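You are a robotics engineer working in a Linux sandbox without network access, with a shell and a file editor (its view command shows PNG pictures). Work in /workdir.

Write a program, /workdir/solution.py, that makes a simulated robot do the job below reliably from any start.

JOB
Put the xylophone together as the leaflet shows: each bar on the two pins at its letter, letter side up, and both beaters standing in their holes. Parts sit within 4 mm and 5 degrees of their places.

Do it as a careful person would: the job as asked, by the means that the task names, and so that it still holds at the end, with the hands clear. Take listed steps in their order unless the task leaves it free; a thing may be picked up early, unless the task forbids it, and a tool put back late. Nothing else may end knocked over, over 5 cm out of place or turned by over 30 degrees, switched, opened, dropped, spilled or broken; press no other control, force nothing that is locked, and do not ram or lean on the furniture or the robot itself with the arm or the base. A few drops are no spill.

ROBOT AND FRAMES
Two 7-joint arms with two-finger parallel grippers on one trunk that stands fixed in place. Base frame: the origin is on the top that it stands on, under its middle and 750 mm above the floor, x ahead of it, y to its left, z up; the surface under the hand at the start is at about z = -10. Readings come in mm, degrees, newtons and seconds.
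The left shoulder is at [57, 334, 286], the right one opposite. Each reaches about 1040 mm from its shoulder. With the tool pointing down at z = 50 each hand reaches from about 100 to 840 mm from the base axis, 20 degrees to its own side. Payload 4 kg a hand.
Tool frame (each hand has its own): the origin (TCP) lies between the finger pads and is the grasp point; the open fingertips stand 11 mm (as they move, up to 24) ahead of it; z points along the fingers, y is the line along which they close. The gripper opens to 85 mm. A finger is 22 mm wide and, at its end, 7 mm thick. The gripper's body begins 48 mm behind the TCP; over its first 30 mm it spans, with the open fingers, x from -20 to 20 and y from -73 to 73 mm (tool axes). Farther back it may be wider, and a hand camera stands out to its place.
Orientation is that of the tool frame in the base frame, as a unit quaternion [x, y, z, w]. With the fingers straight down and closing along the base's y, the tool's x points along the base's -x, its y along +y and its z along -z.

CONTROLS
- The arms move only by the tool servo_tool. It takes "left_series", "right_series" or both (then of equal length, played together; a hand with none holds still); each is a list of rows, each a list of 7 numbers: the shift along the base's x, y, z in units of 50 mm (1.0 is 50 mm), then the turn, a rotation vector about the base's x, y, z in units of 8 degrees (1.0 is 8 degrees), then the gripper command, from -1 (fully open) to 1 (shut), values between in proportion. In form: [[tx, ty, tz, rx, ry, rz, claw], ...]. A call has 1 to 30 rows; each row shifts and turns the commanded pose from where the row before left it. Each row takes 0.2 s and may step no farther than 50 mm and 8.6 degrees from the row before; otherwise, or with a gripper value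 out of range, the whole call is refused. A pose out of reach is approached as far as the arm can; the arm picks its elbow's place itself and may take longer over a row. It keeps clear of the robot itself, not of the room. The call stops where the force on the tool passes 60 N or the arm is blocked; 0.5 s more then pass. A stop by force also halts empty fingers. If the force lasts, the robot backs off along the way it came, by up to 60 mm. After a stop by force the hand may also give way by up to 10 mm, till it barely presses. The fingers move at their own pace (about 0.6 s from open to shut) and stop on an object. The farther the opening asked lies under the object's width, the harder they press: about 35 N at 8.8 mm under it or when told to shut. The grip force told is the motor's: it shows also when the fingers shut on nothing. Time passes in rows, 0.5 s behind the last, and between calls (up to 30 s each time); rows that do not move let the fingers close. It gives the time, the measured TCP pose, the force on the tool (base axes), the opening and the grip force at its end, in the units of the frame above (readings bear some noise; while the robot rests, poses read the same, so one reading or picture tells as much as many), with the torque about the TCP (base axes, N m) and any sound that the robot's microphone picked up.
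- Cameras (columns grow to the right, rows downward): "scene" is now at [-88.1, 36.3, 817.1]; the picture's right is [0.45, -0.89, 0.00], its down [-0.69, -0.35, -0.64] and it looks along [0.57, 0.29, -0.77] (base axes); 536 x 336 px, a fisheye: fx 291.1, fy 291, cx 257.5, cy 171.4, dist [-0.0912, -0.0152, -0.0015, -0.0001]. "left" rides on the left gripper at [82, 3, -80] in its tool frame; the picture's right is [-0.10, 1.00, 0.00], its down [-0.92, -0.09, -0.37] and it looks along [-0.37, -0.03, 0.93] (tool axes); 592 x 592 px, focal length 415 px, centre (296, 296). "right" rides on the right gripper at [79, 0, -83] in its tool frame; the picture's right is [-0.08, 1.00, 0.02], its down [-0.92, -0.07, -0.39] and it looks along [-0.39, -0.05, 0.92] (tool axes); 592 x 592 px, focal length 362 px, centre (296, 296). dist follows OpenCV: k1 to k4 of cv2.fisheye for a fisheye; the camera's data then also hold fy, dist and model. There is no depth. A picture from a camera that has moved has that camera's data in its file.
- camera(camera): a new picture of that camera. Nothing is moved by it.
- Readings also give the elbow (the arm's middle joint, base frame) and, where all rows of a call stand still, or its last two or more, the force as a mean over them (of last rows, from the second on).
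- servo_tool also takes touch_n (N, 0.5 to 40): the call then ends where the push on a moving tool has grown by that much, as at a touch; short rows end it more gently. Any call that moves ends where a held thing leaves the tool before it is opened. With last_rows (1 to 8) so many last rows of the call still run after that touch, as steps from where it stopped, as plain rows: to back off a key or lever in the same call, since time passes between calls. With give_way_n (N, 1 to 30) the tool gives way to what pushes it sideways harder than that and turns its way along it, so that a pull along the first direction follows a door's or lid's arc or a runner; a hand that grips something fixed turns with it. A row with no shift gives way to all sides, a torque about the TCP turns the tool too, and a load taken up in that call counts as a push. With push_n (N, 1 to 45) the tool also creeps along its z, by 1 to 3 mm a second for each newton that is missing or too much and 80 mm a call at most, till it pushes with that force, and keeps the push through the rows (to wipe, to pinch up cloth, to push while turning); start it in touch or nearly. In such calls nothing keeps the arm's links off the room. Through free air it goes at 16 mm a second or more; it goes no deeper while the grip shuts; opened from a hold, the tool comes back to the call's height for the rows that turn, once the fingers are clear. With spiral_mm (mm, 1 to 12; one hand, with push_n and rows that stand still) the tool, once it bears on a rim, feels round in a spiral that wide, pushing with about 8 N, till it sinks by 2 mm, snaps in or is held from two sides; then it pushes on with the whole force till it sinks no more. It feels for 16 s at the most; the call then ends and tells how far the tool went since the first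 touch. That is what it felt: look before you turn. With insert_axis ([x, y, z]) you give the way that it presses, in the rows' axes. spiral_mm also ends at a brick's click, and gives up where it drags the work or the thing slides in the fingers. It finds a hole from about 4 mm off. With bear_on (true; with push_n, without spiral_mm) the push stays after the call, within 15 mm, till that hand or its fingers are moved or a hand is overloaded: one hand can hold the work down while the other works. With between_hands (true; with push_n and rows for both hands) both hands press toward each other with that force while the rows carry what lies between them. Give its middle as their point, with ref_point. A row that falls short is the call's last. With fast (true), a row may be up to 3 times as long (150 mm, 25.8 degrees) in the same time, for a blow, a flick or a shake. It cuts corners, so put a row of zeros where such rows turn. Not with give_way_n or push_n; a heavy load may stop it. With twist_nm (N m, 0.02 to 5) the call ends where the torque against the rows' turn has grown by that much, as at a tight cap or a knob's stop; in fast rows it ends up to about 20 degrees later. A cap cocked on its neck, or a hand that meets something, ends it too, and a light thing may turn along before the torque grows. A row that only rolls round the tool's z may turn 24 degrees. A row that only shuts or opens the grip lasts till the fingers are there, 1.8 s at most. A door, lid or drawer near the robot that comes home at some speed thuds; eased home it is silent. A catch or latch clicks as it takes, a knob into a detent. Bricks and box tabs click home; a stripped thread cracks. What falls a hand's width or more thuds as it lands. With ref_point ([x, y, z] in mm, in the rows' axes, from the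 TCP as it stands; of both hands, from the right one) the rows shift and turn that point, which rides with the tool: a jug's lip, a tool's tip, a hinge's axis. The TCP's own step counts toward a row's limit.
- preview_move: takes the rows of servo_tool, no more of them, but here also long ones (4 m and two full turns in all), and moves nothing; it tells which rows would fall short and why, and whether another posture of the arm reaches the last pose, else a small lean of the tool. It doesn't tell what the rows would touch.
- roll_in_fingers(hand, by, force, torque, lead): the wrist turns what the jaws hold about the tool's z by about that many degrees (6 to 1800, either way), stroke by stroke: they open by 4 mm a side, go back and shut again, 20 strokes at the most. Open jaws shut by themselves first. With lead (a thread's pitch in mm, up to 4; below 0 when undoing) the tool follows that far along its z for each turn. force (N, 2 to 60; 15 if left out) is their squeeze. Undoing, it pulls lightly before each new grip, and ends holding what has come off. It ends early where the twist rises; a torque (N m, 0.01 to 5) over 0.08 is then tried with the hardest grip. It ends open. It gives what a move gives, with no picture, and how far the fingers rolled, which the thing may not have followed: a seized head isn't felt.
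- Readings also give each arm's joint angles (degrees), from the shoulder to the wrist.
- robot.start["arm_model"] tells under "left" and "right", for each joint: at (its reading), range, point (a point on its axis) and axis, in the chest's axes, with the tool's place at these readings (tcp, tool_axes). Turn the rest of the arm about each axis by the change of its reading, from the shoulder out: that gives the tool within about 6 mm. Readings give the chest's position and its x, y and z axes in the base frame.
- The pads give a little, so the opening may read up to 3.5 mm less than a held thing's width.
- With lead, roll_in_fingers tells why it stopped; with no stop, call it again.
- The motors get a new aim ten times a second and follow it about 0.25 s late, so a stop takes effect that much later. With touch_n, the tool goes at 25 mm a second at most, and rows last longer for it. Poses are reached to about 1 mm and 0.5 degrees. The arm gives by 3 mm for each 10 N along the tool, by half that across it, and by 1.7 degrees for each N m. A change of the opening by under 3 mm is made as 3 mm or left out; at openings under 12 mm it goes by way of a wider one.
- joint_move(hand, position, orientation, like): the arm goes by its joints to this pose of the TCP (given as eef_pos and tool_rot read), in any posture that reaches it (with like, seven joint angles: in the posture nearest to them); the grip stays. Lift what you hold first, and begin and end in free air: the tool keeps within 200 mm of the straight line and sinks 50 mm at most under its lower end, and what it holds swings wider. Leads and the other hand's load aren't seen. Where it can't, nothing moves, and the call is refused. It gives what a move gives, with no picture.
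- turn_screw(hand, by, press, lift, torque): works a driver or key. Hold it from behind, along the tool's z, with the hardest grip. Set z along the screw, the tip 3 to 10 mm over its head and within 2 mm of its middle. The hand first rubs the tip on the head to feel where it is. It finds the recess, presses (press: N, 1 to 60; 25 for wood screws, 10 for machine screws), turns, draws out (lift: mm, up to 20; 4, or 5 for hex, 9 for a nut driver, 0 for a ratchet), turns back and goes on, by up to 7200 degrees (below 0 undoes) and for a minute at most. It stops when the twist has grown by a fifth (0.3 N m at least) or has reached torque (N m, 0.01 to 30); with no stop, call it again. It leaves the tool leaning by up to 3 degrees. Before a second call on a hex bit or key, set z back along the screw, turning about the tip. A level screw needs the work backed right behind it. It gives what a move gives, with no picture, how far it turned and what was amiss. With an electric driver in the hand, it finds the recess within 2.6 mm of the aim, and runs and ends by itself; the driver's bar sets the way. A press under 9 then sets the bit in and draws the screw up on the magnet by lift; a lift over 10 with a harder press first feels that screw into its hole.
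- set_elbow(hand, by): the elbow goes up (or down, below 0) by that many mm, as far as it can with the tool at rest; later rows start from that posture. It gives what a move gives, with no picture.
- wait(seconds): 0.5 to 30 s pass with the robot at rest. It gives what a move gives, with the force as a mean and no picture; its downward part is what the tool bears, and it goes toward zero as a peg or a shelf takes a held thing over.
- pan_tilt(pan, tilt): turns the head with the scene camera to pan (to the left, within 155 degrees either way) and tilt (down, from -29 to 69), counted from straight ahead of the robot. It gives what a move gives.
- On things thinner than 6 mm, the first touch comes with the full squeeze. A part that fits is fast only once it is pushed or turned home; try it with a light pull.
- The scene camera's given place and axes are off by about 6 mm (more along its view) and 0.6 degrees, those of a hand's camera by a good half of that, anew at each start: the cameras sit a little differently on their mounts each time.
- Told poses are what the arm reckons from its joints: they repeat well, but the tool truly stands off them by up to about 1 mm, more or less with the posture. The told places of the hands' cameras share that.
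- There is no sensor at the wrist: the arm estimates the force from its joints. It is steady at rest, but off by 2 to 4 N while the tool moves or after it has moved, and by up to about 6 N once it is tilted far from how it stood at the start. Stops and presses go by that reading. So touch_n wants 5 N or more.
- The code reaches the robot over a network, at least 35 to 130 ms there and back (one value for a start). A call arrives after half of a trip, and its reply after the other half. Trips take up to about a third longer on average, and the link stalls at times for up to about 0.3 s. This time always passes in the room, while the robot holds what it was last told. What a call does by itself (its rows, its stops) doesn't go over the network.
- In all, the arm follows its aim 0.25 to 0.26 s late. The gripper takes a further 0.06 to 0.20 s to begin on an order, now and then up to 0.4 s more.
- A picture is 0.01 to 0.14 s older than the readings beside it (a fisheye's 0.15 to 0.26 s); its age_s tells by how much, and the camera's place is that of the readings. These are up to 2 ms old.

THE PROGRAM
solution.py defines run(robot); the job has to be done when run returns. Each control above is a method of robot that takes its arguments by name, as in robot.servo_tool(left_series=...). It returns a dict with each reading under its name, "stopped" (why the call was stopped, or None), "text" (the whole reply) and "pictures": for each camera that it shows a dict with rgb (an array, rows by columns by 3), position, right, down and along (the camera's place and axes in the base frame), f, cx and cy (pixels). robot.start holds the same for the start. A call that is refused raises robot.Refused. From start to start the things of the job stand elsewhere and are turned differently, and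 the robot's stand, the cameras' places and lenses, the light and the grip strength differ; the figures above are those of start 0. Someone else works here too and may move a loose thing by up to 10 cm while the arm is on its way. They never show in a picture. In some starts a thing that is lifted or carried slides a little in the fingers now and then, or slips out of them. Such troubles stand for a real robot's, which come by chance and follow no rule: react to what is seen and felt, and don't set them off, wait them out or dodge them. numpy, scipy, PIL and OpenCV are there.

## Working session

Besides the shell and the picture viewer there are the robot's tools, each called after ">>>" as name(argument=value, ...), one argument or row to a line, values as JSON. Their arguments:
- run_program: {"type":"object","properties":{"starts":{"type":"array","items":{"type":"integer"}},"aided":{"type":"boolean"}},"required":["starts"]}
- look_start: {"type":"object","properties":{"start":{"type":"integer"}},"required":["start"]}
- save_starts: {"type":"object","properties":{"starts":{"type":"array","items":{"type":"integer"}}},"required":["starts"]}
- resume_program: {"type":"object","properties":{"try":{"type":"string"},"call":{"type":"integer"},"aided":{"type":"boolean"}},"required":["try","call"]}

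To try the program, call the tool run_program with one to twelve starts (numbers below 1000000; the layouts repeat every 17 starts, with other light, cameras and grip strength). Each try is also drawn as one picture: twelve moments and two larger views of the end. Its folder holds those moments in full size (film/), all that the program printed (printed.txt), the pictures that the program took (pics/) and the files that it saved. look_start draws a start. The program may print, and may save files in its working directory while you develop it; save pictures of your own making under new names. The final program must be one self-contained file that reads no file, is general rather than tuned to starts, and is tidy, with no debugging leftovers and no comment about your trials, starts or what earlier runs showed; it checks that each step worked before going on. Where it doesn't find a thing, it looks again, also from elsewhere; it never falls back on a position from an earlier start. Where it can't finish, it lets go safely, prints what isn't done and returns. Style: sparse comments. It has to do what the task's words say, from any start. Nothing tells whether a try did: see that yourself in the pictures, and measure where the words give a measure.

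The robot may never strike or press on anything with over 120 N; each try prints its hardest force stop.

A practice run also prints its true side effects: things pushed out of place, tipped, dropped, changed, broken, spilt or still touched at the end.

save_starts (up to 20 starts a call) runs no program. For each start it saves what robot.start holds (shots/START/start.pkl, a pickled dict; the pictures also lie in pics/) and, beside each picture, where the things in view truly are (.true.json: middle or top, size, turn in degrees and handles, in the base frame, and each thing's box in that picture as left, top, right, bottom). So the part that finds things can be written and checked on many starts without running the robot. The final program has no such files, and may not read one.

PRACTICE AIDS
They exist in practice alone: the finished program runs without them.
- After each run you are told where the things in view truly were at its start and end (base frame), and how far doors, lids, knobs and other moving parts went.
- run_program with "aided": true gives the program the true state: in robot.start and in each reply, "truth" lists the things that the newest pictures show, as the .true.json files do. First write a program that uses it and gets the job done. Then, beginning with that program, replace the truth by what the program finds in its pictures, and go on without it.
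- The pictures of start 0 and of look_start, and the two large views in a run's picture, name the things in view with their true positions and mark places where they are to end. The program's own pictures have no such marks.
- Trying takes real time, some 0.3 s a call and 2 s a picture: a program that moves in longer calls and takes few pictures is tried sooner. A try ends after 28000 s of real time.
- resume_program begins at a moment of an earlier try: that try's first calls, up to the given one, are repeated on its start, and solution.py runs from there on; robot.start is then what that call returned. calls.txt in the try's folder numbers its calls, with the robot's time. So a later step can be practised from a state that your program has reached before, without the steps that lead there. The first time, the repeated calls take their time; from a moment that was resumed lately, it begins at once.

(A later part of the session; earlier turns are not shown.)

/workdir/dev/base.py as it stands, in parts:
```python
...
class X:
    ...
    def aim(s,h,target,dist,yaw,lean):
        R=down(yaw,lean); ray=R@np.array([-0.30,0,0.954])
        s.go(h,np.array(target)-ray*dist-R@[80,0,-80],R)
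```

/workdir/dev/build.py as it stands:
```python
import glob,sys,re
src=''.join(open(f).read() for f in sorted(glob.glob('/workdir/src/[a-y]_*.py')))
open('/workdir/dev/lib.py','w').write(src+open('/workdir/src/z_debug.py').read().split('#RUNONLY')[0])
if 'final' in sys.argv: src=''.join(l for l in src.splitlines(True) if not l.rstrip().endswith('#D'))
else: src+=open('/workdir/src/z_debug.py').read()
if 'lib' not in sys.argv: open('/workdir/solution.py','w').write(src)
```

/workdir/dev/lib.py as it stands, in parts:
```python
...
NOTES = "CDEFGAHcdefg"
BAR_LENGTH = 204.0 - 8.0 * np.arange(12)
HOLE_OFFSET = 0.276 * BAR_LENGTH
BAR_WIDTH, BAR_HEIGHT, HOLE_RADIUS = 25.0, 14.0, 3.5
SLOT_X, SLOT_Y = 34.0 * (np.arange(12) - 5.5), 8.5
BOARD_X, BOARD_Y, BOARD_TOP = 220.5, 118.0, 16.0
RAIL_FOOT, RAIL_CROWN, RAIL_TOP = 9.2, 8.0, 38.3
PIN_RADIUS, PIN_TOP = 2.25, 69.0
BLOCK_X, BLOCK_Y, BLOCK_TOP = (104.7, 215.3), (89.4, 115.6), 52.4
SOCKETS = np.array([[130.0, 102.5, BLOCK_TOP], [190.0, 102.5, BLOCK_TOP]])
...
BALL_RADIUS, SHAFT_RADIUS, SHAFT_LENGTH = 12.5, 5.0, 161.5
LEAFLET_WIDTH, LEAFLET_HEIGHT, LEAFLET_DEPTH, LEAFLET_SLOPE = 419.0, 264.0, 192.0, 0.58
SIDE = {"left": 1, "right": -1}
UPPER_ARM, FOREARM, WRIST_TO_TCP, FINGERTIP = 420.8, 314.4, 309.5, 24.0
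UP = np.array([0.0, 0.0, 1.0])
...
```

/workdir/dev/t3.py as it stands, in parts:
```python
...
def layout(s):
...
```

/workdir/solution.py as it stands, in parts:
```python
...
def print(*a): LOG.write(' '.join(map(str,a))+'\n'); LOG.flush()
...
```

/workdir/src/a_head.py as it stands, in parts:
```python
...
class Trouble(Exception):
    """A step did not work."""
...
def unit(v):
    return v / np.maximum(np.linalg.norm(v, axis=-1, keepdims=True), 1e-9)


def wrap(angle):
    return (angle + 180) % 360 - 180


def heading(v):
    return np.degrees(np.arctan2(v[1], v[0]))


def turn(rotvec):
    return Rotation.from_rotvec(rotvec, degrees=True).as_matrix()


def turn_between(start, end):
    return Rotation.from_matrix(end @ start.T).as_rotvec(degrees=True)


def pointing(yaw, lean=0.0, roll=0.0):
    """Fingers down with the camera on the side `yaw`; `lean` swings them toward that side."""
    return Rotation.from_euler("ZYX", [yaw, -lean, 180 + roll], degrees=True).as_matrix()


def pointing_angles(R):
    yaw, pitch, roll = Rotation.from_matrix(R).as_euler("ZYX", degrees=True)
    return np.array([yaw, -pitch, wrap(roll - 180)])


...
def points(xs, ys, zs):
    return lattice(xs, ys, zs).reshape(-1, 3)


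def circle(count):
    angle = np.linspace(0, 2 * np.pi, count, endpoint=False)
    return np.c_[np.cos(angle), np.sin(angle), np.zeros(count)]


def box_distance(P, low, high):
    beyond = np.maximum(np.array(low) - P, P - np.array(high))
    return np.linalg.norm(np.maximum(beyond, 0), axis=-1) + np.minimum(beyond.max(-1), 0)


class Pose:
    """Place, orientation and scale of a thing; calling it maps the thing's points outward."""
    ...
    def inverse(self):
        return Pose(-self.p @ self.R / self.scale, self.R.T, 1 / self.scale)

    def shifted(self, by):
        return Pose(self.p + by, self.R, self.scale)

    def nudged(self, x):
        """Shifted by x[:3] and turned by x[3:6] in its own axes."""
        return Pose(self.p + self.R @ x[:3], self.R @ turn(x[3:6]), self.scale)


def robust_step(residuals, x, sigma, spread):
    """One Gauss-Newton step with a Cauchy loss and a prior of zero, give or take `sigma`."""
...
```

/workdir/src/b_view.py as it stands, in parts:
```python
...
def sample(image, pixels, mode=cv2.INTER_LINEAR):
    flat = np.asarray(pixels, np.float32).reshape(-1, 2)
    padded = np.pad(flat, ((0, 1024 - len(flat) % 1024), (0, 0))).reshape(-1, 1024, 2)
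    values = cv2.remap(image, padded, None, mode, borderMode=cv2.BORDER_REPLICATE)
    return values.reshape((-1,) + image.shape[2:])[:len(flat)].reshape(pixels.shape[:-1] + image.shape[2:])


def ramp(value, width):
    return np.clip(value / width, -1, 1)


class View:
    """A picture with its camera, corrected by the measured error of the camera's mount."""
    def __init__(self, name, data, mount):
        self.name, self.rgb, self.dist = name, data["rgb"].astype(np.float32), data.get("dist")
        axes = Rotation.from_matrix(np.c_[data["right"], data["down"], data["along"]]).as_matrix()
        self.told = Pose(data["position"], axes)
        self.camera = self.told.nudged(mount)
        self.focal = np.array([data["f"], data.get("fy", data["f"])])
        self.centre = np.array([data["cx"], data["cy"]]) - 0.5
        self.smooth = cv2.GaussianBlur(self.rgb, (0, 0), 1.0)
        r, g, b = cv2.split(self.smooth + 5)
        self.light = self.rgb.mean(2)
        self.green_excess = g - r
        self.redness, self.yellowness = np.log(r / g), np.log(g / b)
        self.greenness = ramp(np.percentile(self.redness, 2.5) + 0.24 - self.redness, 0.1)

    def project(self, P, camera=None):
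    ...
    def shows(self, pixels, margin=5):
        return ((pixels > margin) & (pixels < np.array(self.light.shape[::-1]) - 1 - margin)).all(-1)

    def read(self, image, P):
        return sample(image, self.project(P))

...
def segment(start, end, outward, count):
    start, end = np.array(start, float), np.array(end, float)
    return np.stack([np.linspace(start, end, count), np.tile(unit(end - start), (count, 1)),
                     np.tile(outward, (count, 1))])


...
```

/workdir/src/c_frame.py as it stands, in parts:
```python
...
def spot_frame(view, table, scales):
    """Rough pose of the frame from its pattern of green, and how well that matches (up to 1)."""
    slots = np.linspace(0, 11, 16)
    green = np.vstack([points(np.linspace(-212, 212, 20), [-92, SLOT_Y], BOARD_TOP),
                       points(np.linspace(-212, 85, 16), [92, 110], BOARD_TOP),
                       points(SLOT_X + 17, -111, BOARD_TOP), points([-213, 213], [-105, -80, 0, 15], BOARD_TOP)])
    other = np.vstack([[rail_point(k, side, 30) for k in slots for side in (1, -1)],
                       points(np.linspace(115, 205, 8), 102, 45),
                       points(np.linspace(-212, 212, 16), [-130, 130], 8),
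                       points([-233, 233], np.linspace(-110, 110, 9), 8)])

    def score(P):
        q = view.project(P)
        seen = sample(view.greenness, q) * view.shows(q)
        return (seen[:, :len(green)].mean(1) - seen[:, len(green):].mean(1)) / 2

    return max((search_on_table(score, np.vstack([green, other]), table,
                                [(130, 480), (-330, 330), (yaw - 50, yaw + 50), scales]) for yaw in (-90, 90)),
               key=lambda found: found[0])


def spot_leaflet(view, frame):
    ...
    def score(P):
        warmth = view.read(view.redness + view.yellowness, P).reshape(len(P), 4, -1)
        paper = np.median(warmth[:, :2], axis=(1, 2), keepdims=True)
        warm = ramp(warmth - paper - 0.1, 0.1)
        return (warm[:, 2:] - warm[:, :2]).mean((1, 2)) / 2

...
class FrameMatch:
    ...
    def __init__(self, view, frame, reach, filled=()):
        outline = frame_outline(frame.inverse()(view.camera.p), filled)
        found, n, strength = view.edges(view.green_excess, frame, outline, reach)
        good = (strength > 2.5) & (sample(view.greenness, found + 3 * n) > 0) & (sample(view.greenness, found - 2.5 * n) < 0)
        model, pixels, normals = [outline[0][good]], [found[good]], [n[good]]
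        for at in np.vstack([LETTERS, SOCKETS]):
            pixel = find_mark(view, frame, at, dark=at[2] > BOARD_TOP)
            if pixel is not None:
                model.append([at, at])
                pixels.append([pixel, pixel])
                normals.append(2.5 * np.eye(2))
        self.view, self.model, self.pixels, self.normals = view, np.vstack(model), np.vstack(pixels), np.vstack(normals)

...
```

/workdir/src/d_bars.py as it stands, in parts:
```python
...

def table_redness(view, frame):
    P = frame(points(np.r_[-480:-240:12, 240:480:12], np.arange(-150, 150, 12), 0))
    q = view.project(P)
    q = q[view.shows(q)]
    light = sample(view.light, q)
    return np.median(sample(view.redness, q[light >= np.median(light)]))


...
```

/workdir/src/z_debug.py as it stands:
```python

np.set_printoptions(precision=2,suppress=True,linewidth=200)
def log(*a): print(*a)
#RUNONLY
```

```bash
cd /workdir; python3 - <<'E'
import re
def sub(f,a,b):
    s=open(f).read(); assert a in s,(f,a); open(f,'w').write(s.replace(a,b))
sub('src/b_view.py','''        self.greenness = ramp(np.percentile(self.redness, 2.5) + 0.24 - self.redness, 0.1)
''','''        self.warmth = self.redness + 0.4 * self.yellowness

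    def greenness(self, pixels, board):
        """From -1 to 1; `board` are points of which a good part lie on the green board."""
        q = self.project(board)
        shown = self.shows(q)
        level = np.percentile(sample(self.redness, q[shown]), 8) if shown.any() else -9
        return ramp(level + 0.22 - sample(self.redness, pixels), 0.1)
''')
sub('src/c_frame.py','seen = sample(view.greenness, q) * view.shows(q)','seen = view.greenness(q, ahead) * view.shows(q)')
sub('src/c_frame.py','''np.linspace(-110, 110, 9), 8)])
''','''np.linspace(-110, 110, 9), 8)])
    ahead = points(np.arange(120, 460, 12), np.arange(-360, 360, 12), table)
''')
sub('src/c_frame.py','''        good = (strength > 2.5) & (sample(view.greenness, found + 3 * n) > 0) & (sample(view.greenness, found - 2.5 * n) < 0)
''','''        board = frame(points(np.arange(-210, 211, 10), np.arange(-110, 111, 10), BOARD_TOP))
        outer, inner = view.greenness(np.stack([found + 3 * n, found - 2.5 * n]), board)
        good = (strength > 2.5) & (outer > 0) & (inner < 0)
''')
s=open('src/d_bars.py').read().replace('view.redness','view.warmth').replace('table_redness','table_warmth')
s+='''def bar_outline(k, eye):
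    """Edges of a bar against its surroundings as seen from `eye` in its own axes, and its holes' rims."""
    half = np.array([BAR_LENGTH[k], BAR_WIDTH, BAR_HEIGHT]) / 2
    middle, axes, edges = -half[2] * UP, np.eye(3), []
    for (i, j), a, b in itertools.product(((1, 2), (0, 2)), (1, -1), (1, -1)):
        facing = [sign * (eye - middle)[axis] > half[axis] for axis, sign in ((i, a), (j, b))]
        if facing[0] != facing[1]:
            corner, run = middle + a * half * axes[i] + b * half * axes[j], (half - 2.5) * axes[1 - i]
            edges.append(segment(corner - run, corner + run, a * axes[i] + b * axes[j], 60 if i else 10))
    rim = circle(32)
    rims = [np.stack([rim * HOLE_RADIUS + [x, 0, 0], np.cross(UP, rim), rim]) for x in (HOLE_OFFSET[k], -HOLE_OFFSET[k])]
    return np.concatenate(edges, 1), np.concatenate(rims, 1)


class BarMatch:
    """Edges and hole rims of a bar found in a view near where they are expected."""

    def __init__(self, view, wood, bar, k, reach):
        border, rims = bar_outline(k, bar.inverse()(view.camera.p))
        red, green = view.smooth[..., 0], view.smooth[..., 1]
        found, n, strength = view.edges(green * np.exp(wood - 0.2) - red, bar, border, reach)
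        good = (strength > 1.5) & (sample(view.warmth, found - 3 * n) > np.maximum(wood, sample(view.warmth, found + 3 * n) + 0.1))
        rim, m, strength = view.edges(red, bar, rims, reach)
        dark = (strength > 2) & (sample(red, rim - 2.5 * m) < 0.75 * sample(red, rim + 2.5 * m))
        self.view, self.model = view, np.vstack([border[0][good], rims[0][dark]])
        self.pixels, self.normals = np.vstack([found[good], rim[dark]]), np.vstack([n[good], m[dark]])
        self.on_rim = np.arange(len(self.model)) >= good.sum()

    def residuals(self, bar):
        return ((self.view.project(bar(self.model)) - self.pixels) * self.normals).sum(1)

    def support(self, bar):
        close = np.abs(self.residuals(bar)) < 1.5
        return int((close & ~self.on_rim).sum()), int((close & self.on_rim).sum())


def fit_held_bar(view, wood, expected, k):
    """The bar between the jaws, where it may have slid or swung; None if it isn't seen."""
    hole = np.array([HOLE_OFFSET[k], 0, 0])
    along = np.linspace(-35, 55, 14)
    model = np.vstack([hole + 2 * circle(8), hole + 5.5 * circle(8), 2 * circle(8) - hole, 6 * circle(8) - hole,
                       points(along, [-11, 11], 0), points(along, [-14.5, 14.5], 0)])
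    slips = points(np.arange(-30, 30.1, 1.5), np.arange(-10, 6.1, 2), np.arange(-30, 30.1, 2))
    P = model @ turn(slips[:, 2:] * [0, 1, 0]).transpose(0, 2, 1) + (slips[:, [0, 0, 1]] * [1, 0, 1])[:, None]
    q = view.project(expected(P))
    red = sample(view.smooth[..., 0], q[:, :32]).reshape(-1, 2, 2, 8) + 8
    holes = ramp(1 - red[:, :, 0] / red[:, :, 1], 0.35) * view.shows(q[:, :32], 0).reshape(-1, 2, 2, 8).all(2)
    wooden = ramp(sample(view.warmth, q[:, 32:]) - wood - 0.1, 0.15).reshape(-1, 2, 28).mean(2)
    score = holes.mean(2) @ [1, 0.5] + (wooden[:, 0] - wooden[:, 1]) / 2 - np.abs(slips) @ [0.002, 0.004, 0.003]
    slip = slips[score.argmax()]
    x = np.array([slip[0], 0, slip[1], 0, slip[2], 0])
    for reach in (10, 8, 6, 4, 3, 3):
        match = BarMatch(view, wood, expected.nudged(x), k, reach)
        x = robust_step(lambda y: match.residuals(expected.nudged(y)), x, [20, 2, 10, 0.3, 20, 2], reach / 3)
    border, rims = match.support(expected.nudged(x))
    log("   held fit", slip, x, border, rims, "rim bias", np.median(match.residuals(expected.nudged(x))[match.on_rim]).round(2) if rims else 0)  #D
    return expected.nudged(x) if border >= 30 and rims >= 14 else None


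'''
open('src/d_bars.py','w').write(s)
E
cat > src/f_room.py <<'E'
# ---------------------------------------------------------------- reach and clearance

def shoulder(name):
    return np.array([60.0, 330.0 * SIDE[name], 286.0])


def wrist_of(name, tool):
    return tool([0, 0, -WRIST_TO_TCP]) - shoulder(name)


def upright_joints(name, tool):
    """Joint angles that reach the pose with the elbow straight up, or None."""
    wrist = wrist_of(name, tool)
    span, out = np.linalg.norm(wrist), np.hypot(*wrist[:2])
    if not 252 < span < 728 or out < 170:
        return None
    elbow = np.degrees(np.arccos((span ** 2 - UPPER_ARM ** 2 - FOREARM ** 2) / (2 * UPPER_ARM * FOREARM)))
    lift = np.degrees(np.arctan2(out, wrist[2]) - np.arccos((span ** 2 + UPPER_ARM ** 2 - FOREARM ** 2) / (2 * span * UPPER_ARM)))
    rest = (turn(heading(wrist) * UP) @ turn([0, lift + elbow, 0])).T @ tool.R
    twist = wrap(2 * heading(rest[:, 2])) / 2
    rest = turn(-twist * UP) @ rest
    bend, spin = heading(rest[[2, 0], 2]), heading(-rest[1, [1, 0]])
    side = SIDE[name]
    return np.array([-side * heading(wrist), lift, 0, elbow, side * twist, bend, side * spin]) if abs(bend) < 112 else None


def strain(name, tool):
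    """How awkward the pose is for the arm; infinite where it is out of reach."""
    joints = upright_joints(name, tool)
    if joints is None:
        return np.inf
    excess = np.array([abs(joints[6]) - 120, joints[3] - 138, 35 - joints[3], abs(joints[4]) - 30, 15 - abs(joints[5])])
    return np.maximum(excess, 0) @ [0.25, 1.5, 1.0, 0.2, 0.5]


def within_reach(name, tool):
    """The pose, shifted along the arm's plane as far as the elbow's range asks for."""
    wrist = wrist_of(name, tool)
    out = np.hypot(*wrist[:2])
    nearest, farthest = (np.sqrt(max(span ** 2 - wrist[2] ** 2, 190 ** 2)) for span in (256, 726))
    return tool.shifted(unit(wrist * [1, 1, 0]) * (np.clip(out, nearest, farthest) - out))


def hand_spheres(opening):
    """The hand as rows of x, y, z and radius in tool axes; the first four are the fingertips."""
    half = opening / 2
    quarter = np.array([[7.5, half + 3.5, 20.5, 3.5], [4, half + 6.5, 8, 6], [5, half + 7, -8, 7],
                        [8, half + 22, -26, 11], [8, half / 2 + 41, -46, 13], [8, half / 4 + 51, -67, 15]])
    body = [[0, 0, -105, 42], [-42, 0, -98, 26], [86, 0, -98, 24], [58, 28, -152, 30], [58, -28, -152, 30],
            [0, 0, -155, 50], [0, 0, -205, 52], [0, 0, -255, 55], [0, 0, -310, 70]]
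    mirrored = quarter[:, None] * [[1, 1, 1, 1], [1, -1, 1, 1], [-1, 1, 1, 1], [-1, -1, 1, 1]]
    return np.vstack([mirrored.reshape(-1, 4), body])


def rod_distance(P, a, b):
    t = np.clip((P - a) @ (b - a) / ((b - a) @ (b - a)), 0, 1)
    return np.linalg.norm(P - a - t[..., None] * (b - a), axis=-1)


def bar_distance(P, bar, k):
    half = np.array([BAR_LENGTH[k], BAR_WIDTH, 0]) / 2
    return box_distance(bar.inverse()(P), -half - BAR_HEIGHT * UP, half) * bar.scale


class Table:
    """What is known to stand and lie on the table."""

    def __init__(self, frame, leaflet):
        self.frame, self.leaflet = frame, leaflet
        self.loose, self.seated = {}, set()
        self.beaters, self.standing = [], set()

    def slot(self, k, yaw=90):
        return self.frame @ Pose([SLOT_X[k], SLOT_Y, RAIL_TOP + BAR_HEIGHT], turn(yaw * UP))

    def frame_distance(self, P):
        Q = self.frame.inverse()(P)
        off_rail = np.abs(Q[..., 1] - SLOT_Y) - HOLE_OFFSET[0] + 2.208 * (Q[..., 0] - SLOT_X[0]) / 34
        on_rail = np.stack([Q[..., 0], off_rail, Q[..., 2]], -1)
        parts = [box_distance(Q, [-BOARD_X - 1, -BOARD_Y - 1, 0], [BOARD_X + 1, BOARD_Y + 1, BOARD_TOP]),
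                 box_distance(Q, [BLOCK_X[0], BLOCK_Y[0], 0], [BLOCK_X[1], BLOCK_Y[1], BLOCK_TOP]),
                 box_distance(on_rail, [-212, -RAIL_FOOT, 0], [212, RAIL_FOOT, RAIL_TOP])]
        on_rail[..., 0] -= SLOT_X[np.clip(np.round(Q[..., 0] / 34 + 5.5), 0, 11).astype(int)]
        parts.append(rod_distance(on_rail, 0 * UP, PIN_TOP * UP) - PIN_RADIUS)
        parts += [rod_distance(Q, SOCKETS[i], SOCKETS[i] + 135 * UP) - BALL_RADIUS - 4 for i in self.standing]
        return np.min(parts, 0) * self.frame.scale

    def distance(self, P, but=None):
        """From each point to the nearest thing, not counting the table top and the thing `but`."""
        Q = self.leaflet.inverse()(P)
        before_face = (Q[..., 2] * LEAFLET_SLOPE - Q[..., 1]) / np.hypot(1, LEAFLET_SLOPE)
        box = box_distance(Q, [-LEAFLET_WIDTH / 2, 0, 0], [LEAFLET_WIDTH / 2, LEAFLET_DEPTH, LEAFLET_HEIGHT])
        parts = [self.frame_distance(P), np.maximum(before_face, box) * self.leaflet.scale - 12]
        parts += [np.linalg.norm(P[..., :2] - post[:2], axis=-1) - 50 for post in (UP, *map(shoulder, SIDE))]
        parts += [bar_distance(P, self.slot(k), k) for k in self.seated]
        parts += [bar_distance(P, bar, k) for k, bar in self.loose.items() if bar is not but]
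        for beater in self.beaters:
            if beater is not but:
                parts.append(rod_distance(P, beater.p, beater([-SHAFT_LENGTH, 0, 0])) - SHAFT_RADIUS * beater.scale)
                parts.append(np.linalg.norm(P - beater.p, axis=-1) - BALL_RADIUS * beater.scale)
        return np.min(parts, 0)

    def gaps(self, tools, spheres, but=None):
        """Free space round each sphere at each pose of the tool."""
        P = np.array([tool(spheres[:, :3]) for tool in tools])
        return self.distance(P, but) - spheres[:, 3]


E
cat > src/g_hand.py <<'E'
# ---------------------------------------------------------------- arms

class Rig:
    """The robot with its latest readings."""

    def __init__(self, robot):
        self.robot, self.readings = robot, robot.start
        self.mounts = {name: np.zeros(6) for name in ("scene", *SIDE)}

    def call(self, control, **arguments):
        try:
            self.readings = getattr(self.robot, control)(**arguments)
        except self.robot.Refused as refusal:
            raise Trouble(f"{control} was refused: {refusal}") from refusal
        if self.readings["stopped"] or "sound" in self.readings["text"]: log("   !!", self.readings["time"], self.readings["stopped"], [l for l in self.readings["text"].splitlines() if "sound" in l])  #D
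        return self.readings["stopped"]

    def look(self, name):
        data = self.robot.camera(camera=name)["pictures"][name]
        keep(self, name, data)  #D
        return View(name, data, self.mounts[name])


class Hand:
    def __init__(self, rig, name):
        self.rig, self.name = rig, name
        self.aim, self.opening = self.pose(), 85.0
        self.load = np.zeros((0, 4))
        self.parked = False

    def reading(self, what):
        return np.array(self.rig.readings[f"{self.name}_{what}"])

    def pose(self):
        return Pose(self.reading("eef_pos"), Rotation.from_quat(self.reading("tool_rot")).as_matrix())

    def look(self):
        return self.rig.look(self.name)

    def rows(self, path, step, swing=8.0):
        rows, claw = [], 1 - self.opening / 42.5
        for a, b in zip([self.aim] + path, path):
            shift, rotation = b.p - a.p, turn_between(a.R, b.R)
            count = int(max(np.linalg.norm(shift) / step, np.linalg.norm(rotation) / swing)) + 1
            rows += [np.r_[shift / 50 / count, rotation / 8 / count, claw].tolist()] * count
        return rows

    def reaches(self, path):
        coarse = path[::-(len(path) // 30 + 1)][::-1]
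        try:
            reply = self.rig.robot.preview_move(**{f"{self.name}_series": self.rows(coarse, np.inf, np.inf)})
        except self.rig.robot.Refused:
            return False
        if "fall short" in reply["text"]: log("   preview", len(coarse), reply["text"][:200])  #D
        return "fall short" not in reply["text"]

    def push(self, path, step, **options):
        """Follows the path and returns why it was stopped, if it was."""
        rows, stopped, self.parked = self.rows(path, step), None, False
        while rows and not stopped:
            stopped = self.rig.call("servo_tool", **{f"{self.name}_series": rows[:30]}, **options)
            rows = rows[30:]
        # The joints stick a little, so the aim is a better guess of the commanded pose than one reading.
        goal, now = path[-1], self.pose()
        shift, rotation = now.p - goal.p, turn_between(goal.R, now.R)
        trust = 1.0 if stopped or np.linalg.norm(shift) > 1.8 or np.linalg.norm(rotation) > 0.9 else 0.3
        self.aim = Pose(goal.p + trust * shift, turn(trust * rotation) @ goal.R)
        return stopped

    def move(self, path, step=45.0, **options):
        stopped = self.push(path, step, **options)
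        if stopped:
            raise Trouble(stopped)
        if np.linalg.norm(self.aim.p - path[-1].p) > 5 or np.linalg.norm(turn_between(self.aim.R, path[-1].R)) > 3:
            log("   short", self.aim.p, path[-1].p, self.reading("joint angles"))  #D
            raise Trouble(f"the {self.name} hand fell short of its goal")

    def rise(self, by, step=25.0):
        self.move([within_reach(self.name, self.aim.shifted(by * UP))], step)

    def jaws(self, opening):
        self.opening = float(np.clip(opening, 0, 85))
        self.push([self.aim] * 2, 1.0)
        return float(self.reading("finger_gap"))

    def blend(self, start, goal, spin, corners=(), extra_turns=0):
        """Poses along straight legs through the corners, turning the way that the last joint allows."""
        first, last = pointing_angles(start.R), pointing_angles(goal.R)
        here = heading(wrist_of(self.name, start)) - SIDE[self.name] * spin
        there = heading(wrist_of(self.name, goal))
        first[0], last[0] = here + wrap(first[0] - here), there + wrap(last[0] - there) + 360 * extra_turns
        stops = np.array([start.p, *corners, goal.p])
        way = np.r_[0, np.cumsum(np.linalg.norm(np.diff(stops, axis=0), axis=1) + 1e-6)]
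        count = int(max(way[-1] / 40, np.linalg.norm(last - first) / 7.5)) + 1
        path = [Pose([np.interp(t * way[-1], way, axis) for axis in stops.T], pointing(*(first + t * (last - first))))
                for t in np.arange(count) / count]
        return [within_reach(self.name, pose) for pose in path + [goal]]

    def spin(self):
        joints = self.reading("joint angles")
        return joints[6] + joints[4] * np.cos(np.radians(joints[5]))

    def routes(self, table, goal):
        """Ways to the goal that keep the hand and its load clear of things, the lowest first."""
        spheres = np.vstack([hand_spheres(max(self.opening, self.reading("finger_gap"))), self.load])
        needed = np.minimum(table.gaps([self.aim, goal], spheres).min(0) - 3, 12)
        start, top = self.aim, max(self.aim.p[2], goal.p[2])
        for z in (top, top + 50, top + 130, max(top, 380)):
            above, over = (pose.shifted((z - pose.p[2]) * UP) for pose in (start, goal))
            x = table.frame.p[0] + 30
            for corners in ([], [[x, start.p[1], z]], [[x, goal.p[1], z]], [[x, start.p[1], z], [x, goal.p[1], z]]):
                path = self.blend(above, over, self.spin(), corners) + [goal]
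                if (table.gaps(path, spheres) >= needed).all():
                    yield path

    def travel(self, table, goal):
        for path in itertools.islice(self.routes(table, goal), 5):
            if self.reaches(path):
                self.move(path, 25.0 if len(self.load) else 45.0)
                return
        raise Trouble(f"the {self.name} hand has no clear way")

    def twisted(self):
        return np.abs(self.reading("joint angles")[[2, 4]]).max() > 40

    def withdraw(self, azimuth):
        """Goes high up near the own shoulder and sets the elbow upright there."""
        self.rise(max(0, 340 - self.aim.p[2]), 45.0)
        goal = Pose(shoulder(self.name) + turn(azimuth * UP) @ [290, 0, 130], pointing(azimuth))
        self.push(self.blend(self.aim, goal, self.spin()), 45.0)
        if self.twisted() or np.linalg.norm(self.aim.p - goal.p) > 10 or abs(self.spin()) > 60:
            log("   untwist", self.name, self.reading("joint angles"))  #D
            self.rig.call("joint_move", hand=self.name, position=goal.p.tolist(), like=upright_joints(self.name, goal).tolist(),
                          orientation=Rotation.from_matrix(goal.R).as_quat().tolist())
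            self.aim = self.pose()

    def park(self):
        if not self.parked:
            self.withdraw(55 * SIDE[self.name])
            self.parked = True


def viewpoint(target, distance, yaw, lean):
    """Tool pose from which the hand's camera sees the target just above the fingers."""
    R = pointing(yaw, lean)
    return Pose(target - R @ (distance * np.array([-0.3, 0, 0.954]) + [80, 0, -80]), R)


E
cat > src/h_plan.py <<'E'
# ---------------------------------------------------------------- choosing grasps

class Grasp:
    """A hand, the thing's pose in its tool frame, the jaws' opening, and which way round it is taken and set."""

    def __init__(self, name, hold, opening, taken, put):
        self.name, self.hold, self.opening, self.taken, self.put = name, hold, opening, taken, put

    def tool_at(self, thing):
        return thing @ self.hold.inverse()


def spun(pose, yaw):
    return Pose(pose.p, pose.R @ turn(yaw * UP), pose.scale)


def backed_off(tool, by):
    return tool.shifted(-by * tool.R[:, 2])


def pinch(lean, along, depth, scale):
    """A thing's pose in the tool frame when it is gripped at `along` its x, the fingertips `depth` under its origin."""
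    R = pointing(0, lean)
    lowest = FINGERTIP * -R[2, 2] + 11 * abs(R[2, 0])
    return Pose([along - 18 * R[0, 2], 0, lowest - depth], R).inverse() @ Pose(0 * UP, np.eye(3), scale)


def crowding(gaps):
    """Cost of coming near things with the fingers and the hand's body; infinite where they would touch."""
    fingers, body = gaps[..., :12].min(), gaps[..., 12:].min()
    return np.inf if fingers < 0.3 or body < 2 else 6 * max(0, 3 - fingers) + max(0, 15 - body)


def bar_grasps(table, k, bar, goal):
    """Ways in which one hand can take the bar and bring it to the goal, the easiest first."""
    found, width = [], BAR_WIDTH * bar.scale
    for lean, along in itertools.product((0, 10, 20, 30, 40, -10), (0, -12, 12, -25, 25)):
        hold = pinch(lean, along, BAR_HEIGHT * bar.scale - 2.5, bar.scale)
        takes, puts = [], []
        for yaw in (0, 180):
            tool = spun(bar, yaw) @ hold.inverse()
            near, spare = min((crowding(table.gaps([tool, backed_off(tool, 20), backed_off(tool, 70)], hand_spheres(width + spare), bar))
                               + 1.5 * (12 - spare), spare) for spare in (12, 8, 4))
            takes += [(near + max(strain(name, tool), strain(name, backed_off(tool, 70))), name, yaw, spare) for name in SIDE]
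            tool = spun(goal, yaw) @ hold.inverse()
            body = table.gaps([tool], hand_spheres(width + 10)[16:], bar).min()
            near = np.inf if body < 2 else max(0, 15 - body)
            puts += [(near + max(strain(name, tool), strain(name, tool.shifted(55 * UP))), name, yaw) for name in SIDE]
        for (taking, name, taken, spare), (putting, other, put) in itertools.product(takes, puts):
            if name == other and np.isfinite(taking + putting):
                swing = abs(wrap(heading(spun(bar, taken).R[:, 0]) - heading(spun(goal, put).R[:, 0])))
                cost = taking + putting + abs(lean) * (0.6 if lean > 0 else 1.5) + 0.5 * abs(along + 4) + 0.04 * swing
                found.append((cost, Grasp(name, hold, width + spare, taken, put)))
                found[-1][1].dbg = f"{name} lean {lean} along {along} spare {spare} cost {cost:.0f} swing {swing:.0f}"  #D
    return [grasp for _, grasp in sorted(found, key=lambda entry: entry[0])]


E
cat > dev/t4.py <<'E'
import sys; sys.path.insert(0,'dev')
from t3 import *
for s in range(17):
    F,B,Lf=layout(s); T=Table(F,Lf); T.loose=dict(B); o=[]; t=time.time()
    for k in sorted(B):
        g=bar_grasps(T,k,B[k],T.slot(k))
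        if not g: o.append(f'{NOTES[k]} NONE {B[k].p[:2]}->{T.slot(k).p[:2].round()}')
        elif float(g[0].dbg.split()[-3])>25: o.append(NOTES[k]+' '+g[0].dbg)
        del T.loose[k]; T.seated.add(k)
    print(s,round(time.time()-t),o)
E
python3 dev/build.py lib; python3 dev/t4.py
```

```text
0 2 ['C left lean 30 along 0 spare 12 cost 56 swing 5', 'H left lean 20 along -12 spare 12 cost 45 swing 6']
1 2 ['C right lean 20 along -12 spare 12 cost 34 swing 6', 'D right lean 20 along -12 spare 12 cost 32 swing 7', 'A NONE [ 128. -236.]->[271.  32.]']
2 2 ['E left lean 10 along 0 spare 4 cost 36 swing 2']
3 2 ['d right lean 0 along -25 spare 8 cost 28 swing 11']
4 2 []
5 1 ['D right lean 20 along 0 spare 12 cost 34 swing 3']
6 1 ['A right lean -10 along 25 spare 12 cost 41 swing 4', 'g left lean -10 along 12 spare 12 cost 30 swing 12']
7 1 ['d right lean 20 along -12 spare 12 cost 42 swing 24']
8 1 ['C right lean 20 along -12 spare 12 cost 39 swing 28', 'H left lean 0 along 25 spare 12 cost 31 swing 31']
9 1 ['D right lean -10 along 12 spare 12 cost 31 swing 1', 'c left lean -10 along 12 spare 12 cost 29 swing 16']
10 1 ['D NONE [ 174. -397.]->[294. 288.]', 'E left lean 20 along -12 spare 12 cost 47 swing 5']
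11 1 []
12 1 []
13 2 ['E NONE [ 228. -393.]->[ 254. -265.]', 'F right lean 30 along -12 spare 12 cost 50 swing 0', 'G right lean 30 along 0 spare 12 cost 47 swing 1']
14 2 ['C right lean -10 along 12 spare 12 cost 29 swing 2']
15 1 ['C left lean -10 along 12 spare 12 cost 31 swing 16', 'D left lean -10 along 0 spare 12 cost 30 swing 16', 'G right lean 20 along 0 spare 12 cost 34 swing 8', 'd right lean 20 along -12 spare 12 cost 40 swing 2']
16 2 ['e left lean 20 along 0 spare 12 cost 36 swing 21']
```

```bash
cd /workdir && ls -la . src dev runs && cat dev/build.py && cat src/a_head.py src/b_view.py
```

```text
.:
total 36
drwxr-xr-x  8 agent agent 4096 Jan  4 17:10 .
drwxr-xr-x 22 root  root  4096 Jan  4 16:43 ..
drwxr-xr-x  2 agent agent 4096 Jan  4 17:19 dev
drwxr-xr-x  2 agent agent 4096 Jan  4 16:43 pics
drwxr-xr-x 10 agent agent 4096 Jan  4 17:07 runs
drwxr-xr-x 42 agent agent 4096 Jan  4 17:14 shots
-rw-r--r--  1 agent agent 2996 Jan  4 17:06 solution.py
drwxr-xr-x  2 agent agent 4096 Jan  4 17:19 src
drwxr-xr-x  3 agent agent 4096 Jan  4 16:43 start0

dev:
total 11632
drwxr-xr-x 2 agent agent    4096 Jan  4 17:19 .
drwxr-xr-x 8 agent agent    4096 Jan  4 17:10 ..
-rw-r--r-- 1 agent agent    2303 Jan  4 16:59 base.py
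-rw-r--r-- 1 agent agent     426 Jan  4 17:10 build.py
-rw-r--r-- 1 agent agent    6370 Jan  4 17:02 fitmodel.py
-rw-r--r-- 1 agent agent   72358 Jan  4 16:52 lay0.png
-rw-r--r-- 1 agent agent   71543 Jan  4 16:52 lay12.png
-rw-r--r-- 1 agent agent   29042 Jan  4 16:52 lay18.png
-rw-r--r-- 1 agent agent   70164 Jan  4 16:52 lay6.png
-rw-r--r-- 1 agent agent    1568 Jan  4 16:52 layouts.py
-rw-r--r-- 1 agent agent   39612 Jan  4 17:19 lib.py
-rw-r--r-- 1 agent agent 1124599 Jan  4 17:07 m.png
-rw-r--r-- 1 agent agent 2987812 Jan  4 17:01 m2.png
-rw-r--r-- 1 agent agent 1931113 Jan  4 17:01 m3.png
-rw-r--r-- 1 agent agent     595 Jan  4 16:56 mont.py
-rw-r--r-- 1 agent agent     748 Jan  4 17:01 pm.py
-rw-r--r-- 1 agent agent 2808364 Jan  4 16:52 sc0.png
-rw-r--r-- 1 agent agent 2696910 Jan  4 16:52 sc1.png
-rw-r--r-- 1 agent agent    1770 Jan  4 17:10 t1.py
-rw-r--r-- 1 agent agent    1497 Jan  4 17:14 t2.py
-rw-r--r-- 1 agent agent    1259 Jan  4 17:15 t3.py
-rw-r--r-- 1 agent agent     453 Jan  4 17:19 t4.py
-rw-r--r-- 1 agent agent     755 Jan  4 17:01 v0.py

runs:
total 40
drwxr-xr-x 10 agent agent 4096 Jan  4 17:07 .
drwxr-xr-x  8 agent agent 4096 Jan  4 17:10 ..
drwxr-xr-x  3 agent agent 4096 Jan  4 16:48 002_start1
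drwxr-xr-x  4 agent agent 4096 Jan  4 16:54 003_start0
drwxr-xr-x  4 agent agent 4096 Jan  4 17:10 004_start0
drwxr-xr-x  4 agent agent 4096 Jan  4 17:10 004_start1
drwxr-xr-x  4 agent agent 4096 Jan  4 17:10 004_start11
drwxr-xr-x  4 agent agent 4096 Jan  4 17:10 004_start4
drwxr-xr-x  4 agent agent 4096 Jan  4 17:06 005_start0
drwxr-xr-x  4 agent agent 4096 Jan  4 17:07 006_start0

src:
total 60
drwxr-xr-x 2 agent agent 4096 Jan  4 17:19 .
drwxr-xr-x 8 agent agent 4096 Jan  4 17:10 ..
-rw-r--r-- 1 agent agent 4061 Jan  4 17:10 a_head.py
-rw-r--r-- 1 agent agent 4431 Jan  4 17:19 b_view.py
-rw-r--r-- 1 agent agent 7941 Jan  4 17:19 c_frame.py
-rw-r--r-- 1 agent agent 7383 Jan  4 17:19 d_bars.py
-rw-r--r-- 1 agent agent 5456 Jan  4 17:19 f_room.py
-rw-r--r-- 1 agent agent 7234 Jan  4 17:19 g_hand.py
-rw-r--r-- 1 agent agent 3021 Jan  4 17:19 h_plan.py
-rw-r--r-- 1 agent agent   94 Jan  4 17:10 z_debug.py
import glob,sys,re
src=''.join(open(f).read() for f in sorted(glob.glob('/workdir/src/[a-y]_*.py')))
open('/workdir/dev/lib.py','w').write(src+open('/workdir/src/z_debug.py').read().split('#RUNONLY')[0])
if 'final' in sys.argv: src=''.join(l for l in src.splitlines(True) if not l.rstrip().endswith('#D'))
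else: src+=open('/workdir/src/z_debug.py').read()
if 'lib' not in sys.argv: open('/workdir/solution.py','w').write(src)
"""Puts the xylophone together in the leaflet's order: the bars from C to g, then the beaters."""
import itertools

import cv2
import numpy as np
from scipy.optimize import differential_evolution
from scipy.spatial.transform import Rotation

# The kit at its nominal size, in mm; its actual scale is measured. The frame's x runs from C to g,
# its y from the letters to the beater block, and its z up from the table.
NOTES = "CDEFGAHcdefg"
BAR_LENGTH = 204.0 - 8.0 * np.arange(12)
HOLE_OFFSET = 0.276 * BAR_LENGTH
BAR_WIDTH, BAR_HEIGHT, HOLE_RADIUS = 25.0, 14.0, 3.5
SLOT_X, SLOT_Y = 34.0 * (np.arange(12) - 5.5), 8.5
BOARD_X, BOARD_Y, BOARD_TOP = 220.5, 118.0, 16.0
RAIL_FOOT, RAIL_CROWN, RAIL_TOP = 9.2, 8.0, 38.3
PIN_RADIUS, PIN_TOP = 2.25, 69.0
BLOCK_X, BLOCK_Y, BLOCK_TOP = (104.7, 215.3), (89.4, 115.6), 52.4
SOCKETS = np.array([[130.0, 102.5, BLOCK_TOP], [190.0, 102.5, BLOCK_TOP]])
LETTERS = np.c_[SLOT_X + [-0.7, -0.3, -0.4, -0.7, -0.5, 0.1, -0.2, -0.6, 0.3, -0.5, -0.4, -0.4],
                -107.4 + np.array([0, 0, -0.2, 0.8, -0.3, -1.7, 0, -2.6, -1.1, -2.5, 0.3, 0.3]),
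                np.full(12, BOARD_TOP)]
BALL_RADIUS, SHAFT_RADIUS, SHAFT_LENGTH = 12.5, 5.0, 161.5
LEAFLET_WIDTH, LEAFLET_HEIGHT, LEAFLET_DEPTH, LEAFLET_SLOPE = 419.0, 264.0, 192.0, 0.58

SIDE = {"left": 1, "right": -1}
UPPER_ARM, FOREARM, WRIST_TO_TCP, FINGERTIP = 420.8, 314.4, 309.5, 24.0
UP = np.array([0.0, 0.0, 1.0])


class Trouble(Exception):
    """A step did not work."""


# ---------------------------------------------------------------- geometry

def unit(v):
    return v / np.maximum(np.linalg.norm(v, axis=-1, keepdims=True), 1e-9)


def wrap(angle):
    return (angle + 180) % 360 - 180


def heading(v):
    return np.degrees(np.arctan2(v[1], v[0]))


def turn(rotvec):
    return Rotation.from_rotvec(rotvec, degrees=True).as_matrix()


def turn_between(start, end):
    return Rotation.from_matrix(end @ start.T).as_rotvec(degrees=True)


def pointing(yaw, lean=0.0, roll=0.0):
    """Fingers down with the camera on the side `yaw`; `lean` swings them toward that side."""
    return Rotation.from_euler("ZYX", [yaw, -lean, 180 + roll], degrees=True).as_matrix()


def pointing_angles(R):
    yaw, pitch, roll = Rotation.from_matrix(R).as_euler("ZYX", degrees=True)
    return np.array([yaw, -pitch, wrap(roll - 180)])


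def lattice(xs, ys, zs):
    return np.stack(np.meshgrid(xs, ys, zs, indexing="ij"), -1).astype(float)


def points(xs, ys, zs):
    return lattice(xs, ys, zs).reshape(-1, 3)


def circle(count):
    angle = np.linspace(0, 2 * np.pi, count, endpoint=False)
    return np.c_[np.cos(angle), np.sin(angle), np.zeros(count)]


def box_distance(P, low, high):
    beyond = np.maximum(np.array(low) - P, P - np.array(high))
    return np.linalg.norm(np.maximum(beyond, 0), axis=-1) + np.minimum(beyond.max(-1), 0)


class Pose:
    """Place, orientation and scale of a thing; calling it maps the thing's points outward."""

    def __init__(self, p, R, scale=1.0):
        self.p, self.R, self.scale = np.array(p, float), R, scale

    def __call__(self, P):
        return self.scale * np.asarray(P, float) @ self.R.T + self.p

    def __matmul__(self, other):
        return Pose(self(other.p), self.R @ other.R, self.scale * other.scale)

    def inverse(self):
        return Pose(-self.p @ self.R / self.scale, self.R.T, 1 / self.scale)

    def shifted(self, by):
        return Pose(self.p + by, self.R, self.scale)

    def nudged(self, x):
        """Shifted by x[:3] and turned by x[3:6] in its own axes."""
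        return Pose(self.p + self.R @ x[:3], self.R @ turn(x[3:6]), self.scale)


def robust_step(residuals, x, sigma, spread):
    """One Gauss-Newton step with a Cauchy loss and a prior of zero, give or take `sigma`."""
    r = residuals(x)
    J = np.stack([(residuals(x + 1e-4 * e) - r) / 1e-4 for e in np.eye(len(x))], 1)
    weight, prior = 1 / (1 + (r / spread) ** 2), (2 / np.asarray(sigma, float)) ** 2
    return x - np.linalg.solve(J.T @ (J * weight[:, None]) + np.diag(prior), J.T @ (r * weight) + prior * x)


# ---------------------------------------------------------------- pictures

def sample(image, pixels, mode=cv2.INTER_LINEAR):
    flat = np.asarray(pixels, np.float32).reshape(-1, 2)
    padded = np.pad(flat, ((0, 1024 - len(flat) % 1024), (0, 0))).reshape(-1, 1024, 2)
    values = cv2.remap(image, padded, None, mode, borderMode=cv2.BORDER_REPLICATE)
    return values.reshape((-1,) + image.shape[2:])[:len(flat)].reshape(pixels.shape[:-1] + image.shape[2:])


def ramp(value, width):
    return np.clip(value / width, -1, 1)


class View:
    """A picture with its camera, corrected by the measured error of the camera's mount."""

    def __init__(self, name, data, mount):
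        self.name, self.rgb, self.dist = name, data["rgb"].astype(np.float32), data.get("dist")
        axes = Rotation.from_matrix(np.c_[data["right"], data["down"], data["along"]]).as_matrix()
        self.told = Pose(data["position"], axes)
        self.camera = self.told.nudged(mount)
        self.focal = np.array([data["f"], data.get("fy", data["f"])])
        self.centre = np.array([data["cx"], data["cy"]]) - 0.5
        self.smooth = cv2.GaussianBlur(self.rgb, (0, 0), 1.0)
        r, g, b = cv2.split(self.smooth + 5)
        self.light = self.rgb.mean(2)
        self.green_excess = g - r
        self.redness, self.yellowness = np.log(r / g), np.log(g / b)
        self.warmth = self.redness + 0.4 * self.yellowness

    def greenness(self, pixels, board):
        """From -1 to 1; `board` are points of which a good part lie on the green board."""
        q = self.project(board)
        shown = self.shows(q)
        level = np.percentile(sample(self.redness, q[shown]), 8) if shown.any() else -9
        return ramp(level + 0.22 - sample(self.redness, pixels), 0.1)

    def project(self, P, camera=None):
        camera = camera or self.camera
        q = (P - camera.p) @ camera.R
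        if self.dist is None:
            return q[..., :2] / np.maximum(q[..., 2:], 1.0) * self.focal + self.centre
        angle = np.arctan2(np.hypot(q[..., :1], q[..., 1:2]), q[..., 2:])
        bent = angle * np.polyval([*self.dist[::-1], 1], angle ** 2)
        return unit(q[..., :2]) * bent * self.focal + self.centre

    def ray(self, pixel):
        return unit(self.camera.R @ np.r_[(pixel - self.centre) / self.focal, 1.0])

    def shows(self, pixels, margin=5):
        return ((pixels > margin) & (pixels < np.array(self.light.shape[::-1]) - 1 - margin)).all(-1)

    def read(self, image, P):
        return sample(image, self.project(P))

    def edges(self, image, pose, outline, reach):
        """Where `image` rises most steeply across each (point, tangent, outward) of an outline."""
        P, tangent, outward = outline
        q = self.project(pose(P))
        n = unit((self.project(pose(P + 0.1 * tangent)) - q)[:, ::-1] * [1, -1])
        n *= np.sign(((self.project(pose(P + 0.1 * outward)) - q) * n).sum(1, keepdims=True))
        offsets = np.arange(-reach - 1, reach + 1.01, 0.5)
        profile = sample(image, q[:, None] + n[:, None] * offsets[:, None], cv2.INTER_CUBIC)
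        slope = profile[:, 2:] - profile[:, :-2]
        before, here, after = slope[:, :-2], slope[:, 1:-1], slope[:, 2:]
        peaks = np.where((here > before) & (here >= after), here, 0)
        best = np.arange(len(q)), peaks.argmax(1)
        fine = 0.25 * (before - after)[best] / np.minimum((before - 2 * here + after)[best], -1e-6)
        found = q + n * (offsets[best[1] + 2] + np.clip(fine, -0.5, 0.5))[:, None]
        return found, n, peaks[best] * self.shows(found) * self.shows(q)


def segment(start, end, outward, count):
    start, end = np.array(start, float), np.array(end, float)
    return np.stack([np.linspace(start, end, count), np.tile(unit(end - start), (count, 1)),
                     np.tile(outward, (count, 1))])


def search_on_table(score, model, table, bounds):
    """The upright pose within bounds (x, y, yaw, scale) at which the model's points score best."""
    def cost(x):
        R = turn(np.outer(x[2], UP)) * x[3][:, None, None]
        return -score(model @ R.transpose(0, 2, 1) + np.c_[x[0], x[1], np.full(x.shape[1], table)][:, None])

    best = differential_evolution(cost, bounds, popsize=40, maxiter=70, tol=1e-3, seed=0, polish=False,
                                  vectorized=True, updating="deferred")
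    return -best.fun, Pose([*best.x[:2], table], turn(best.x[2] * UP), best.x[3])
```

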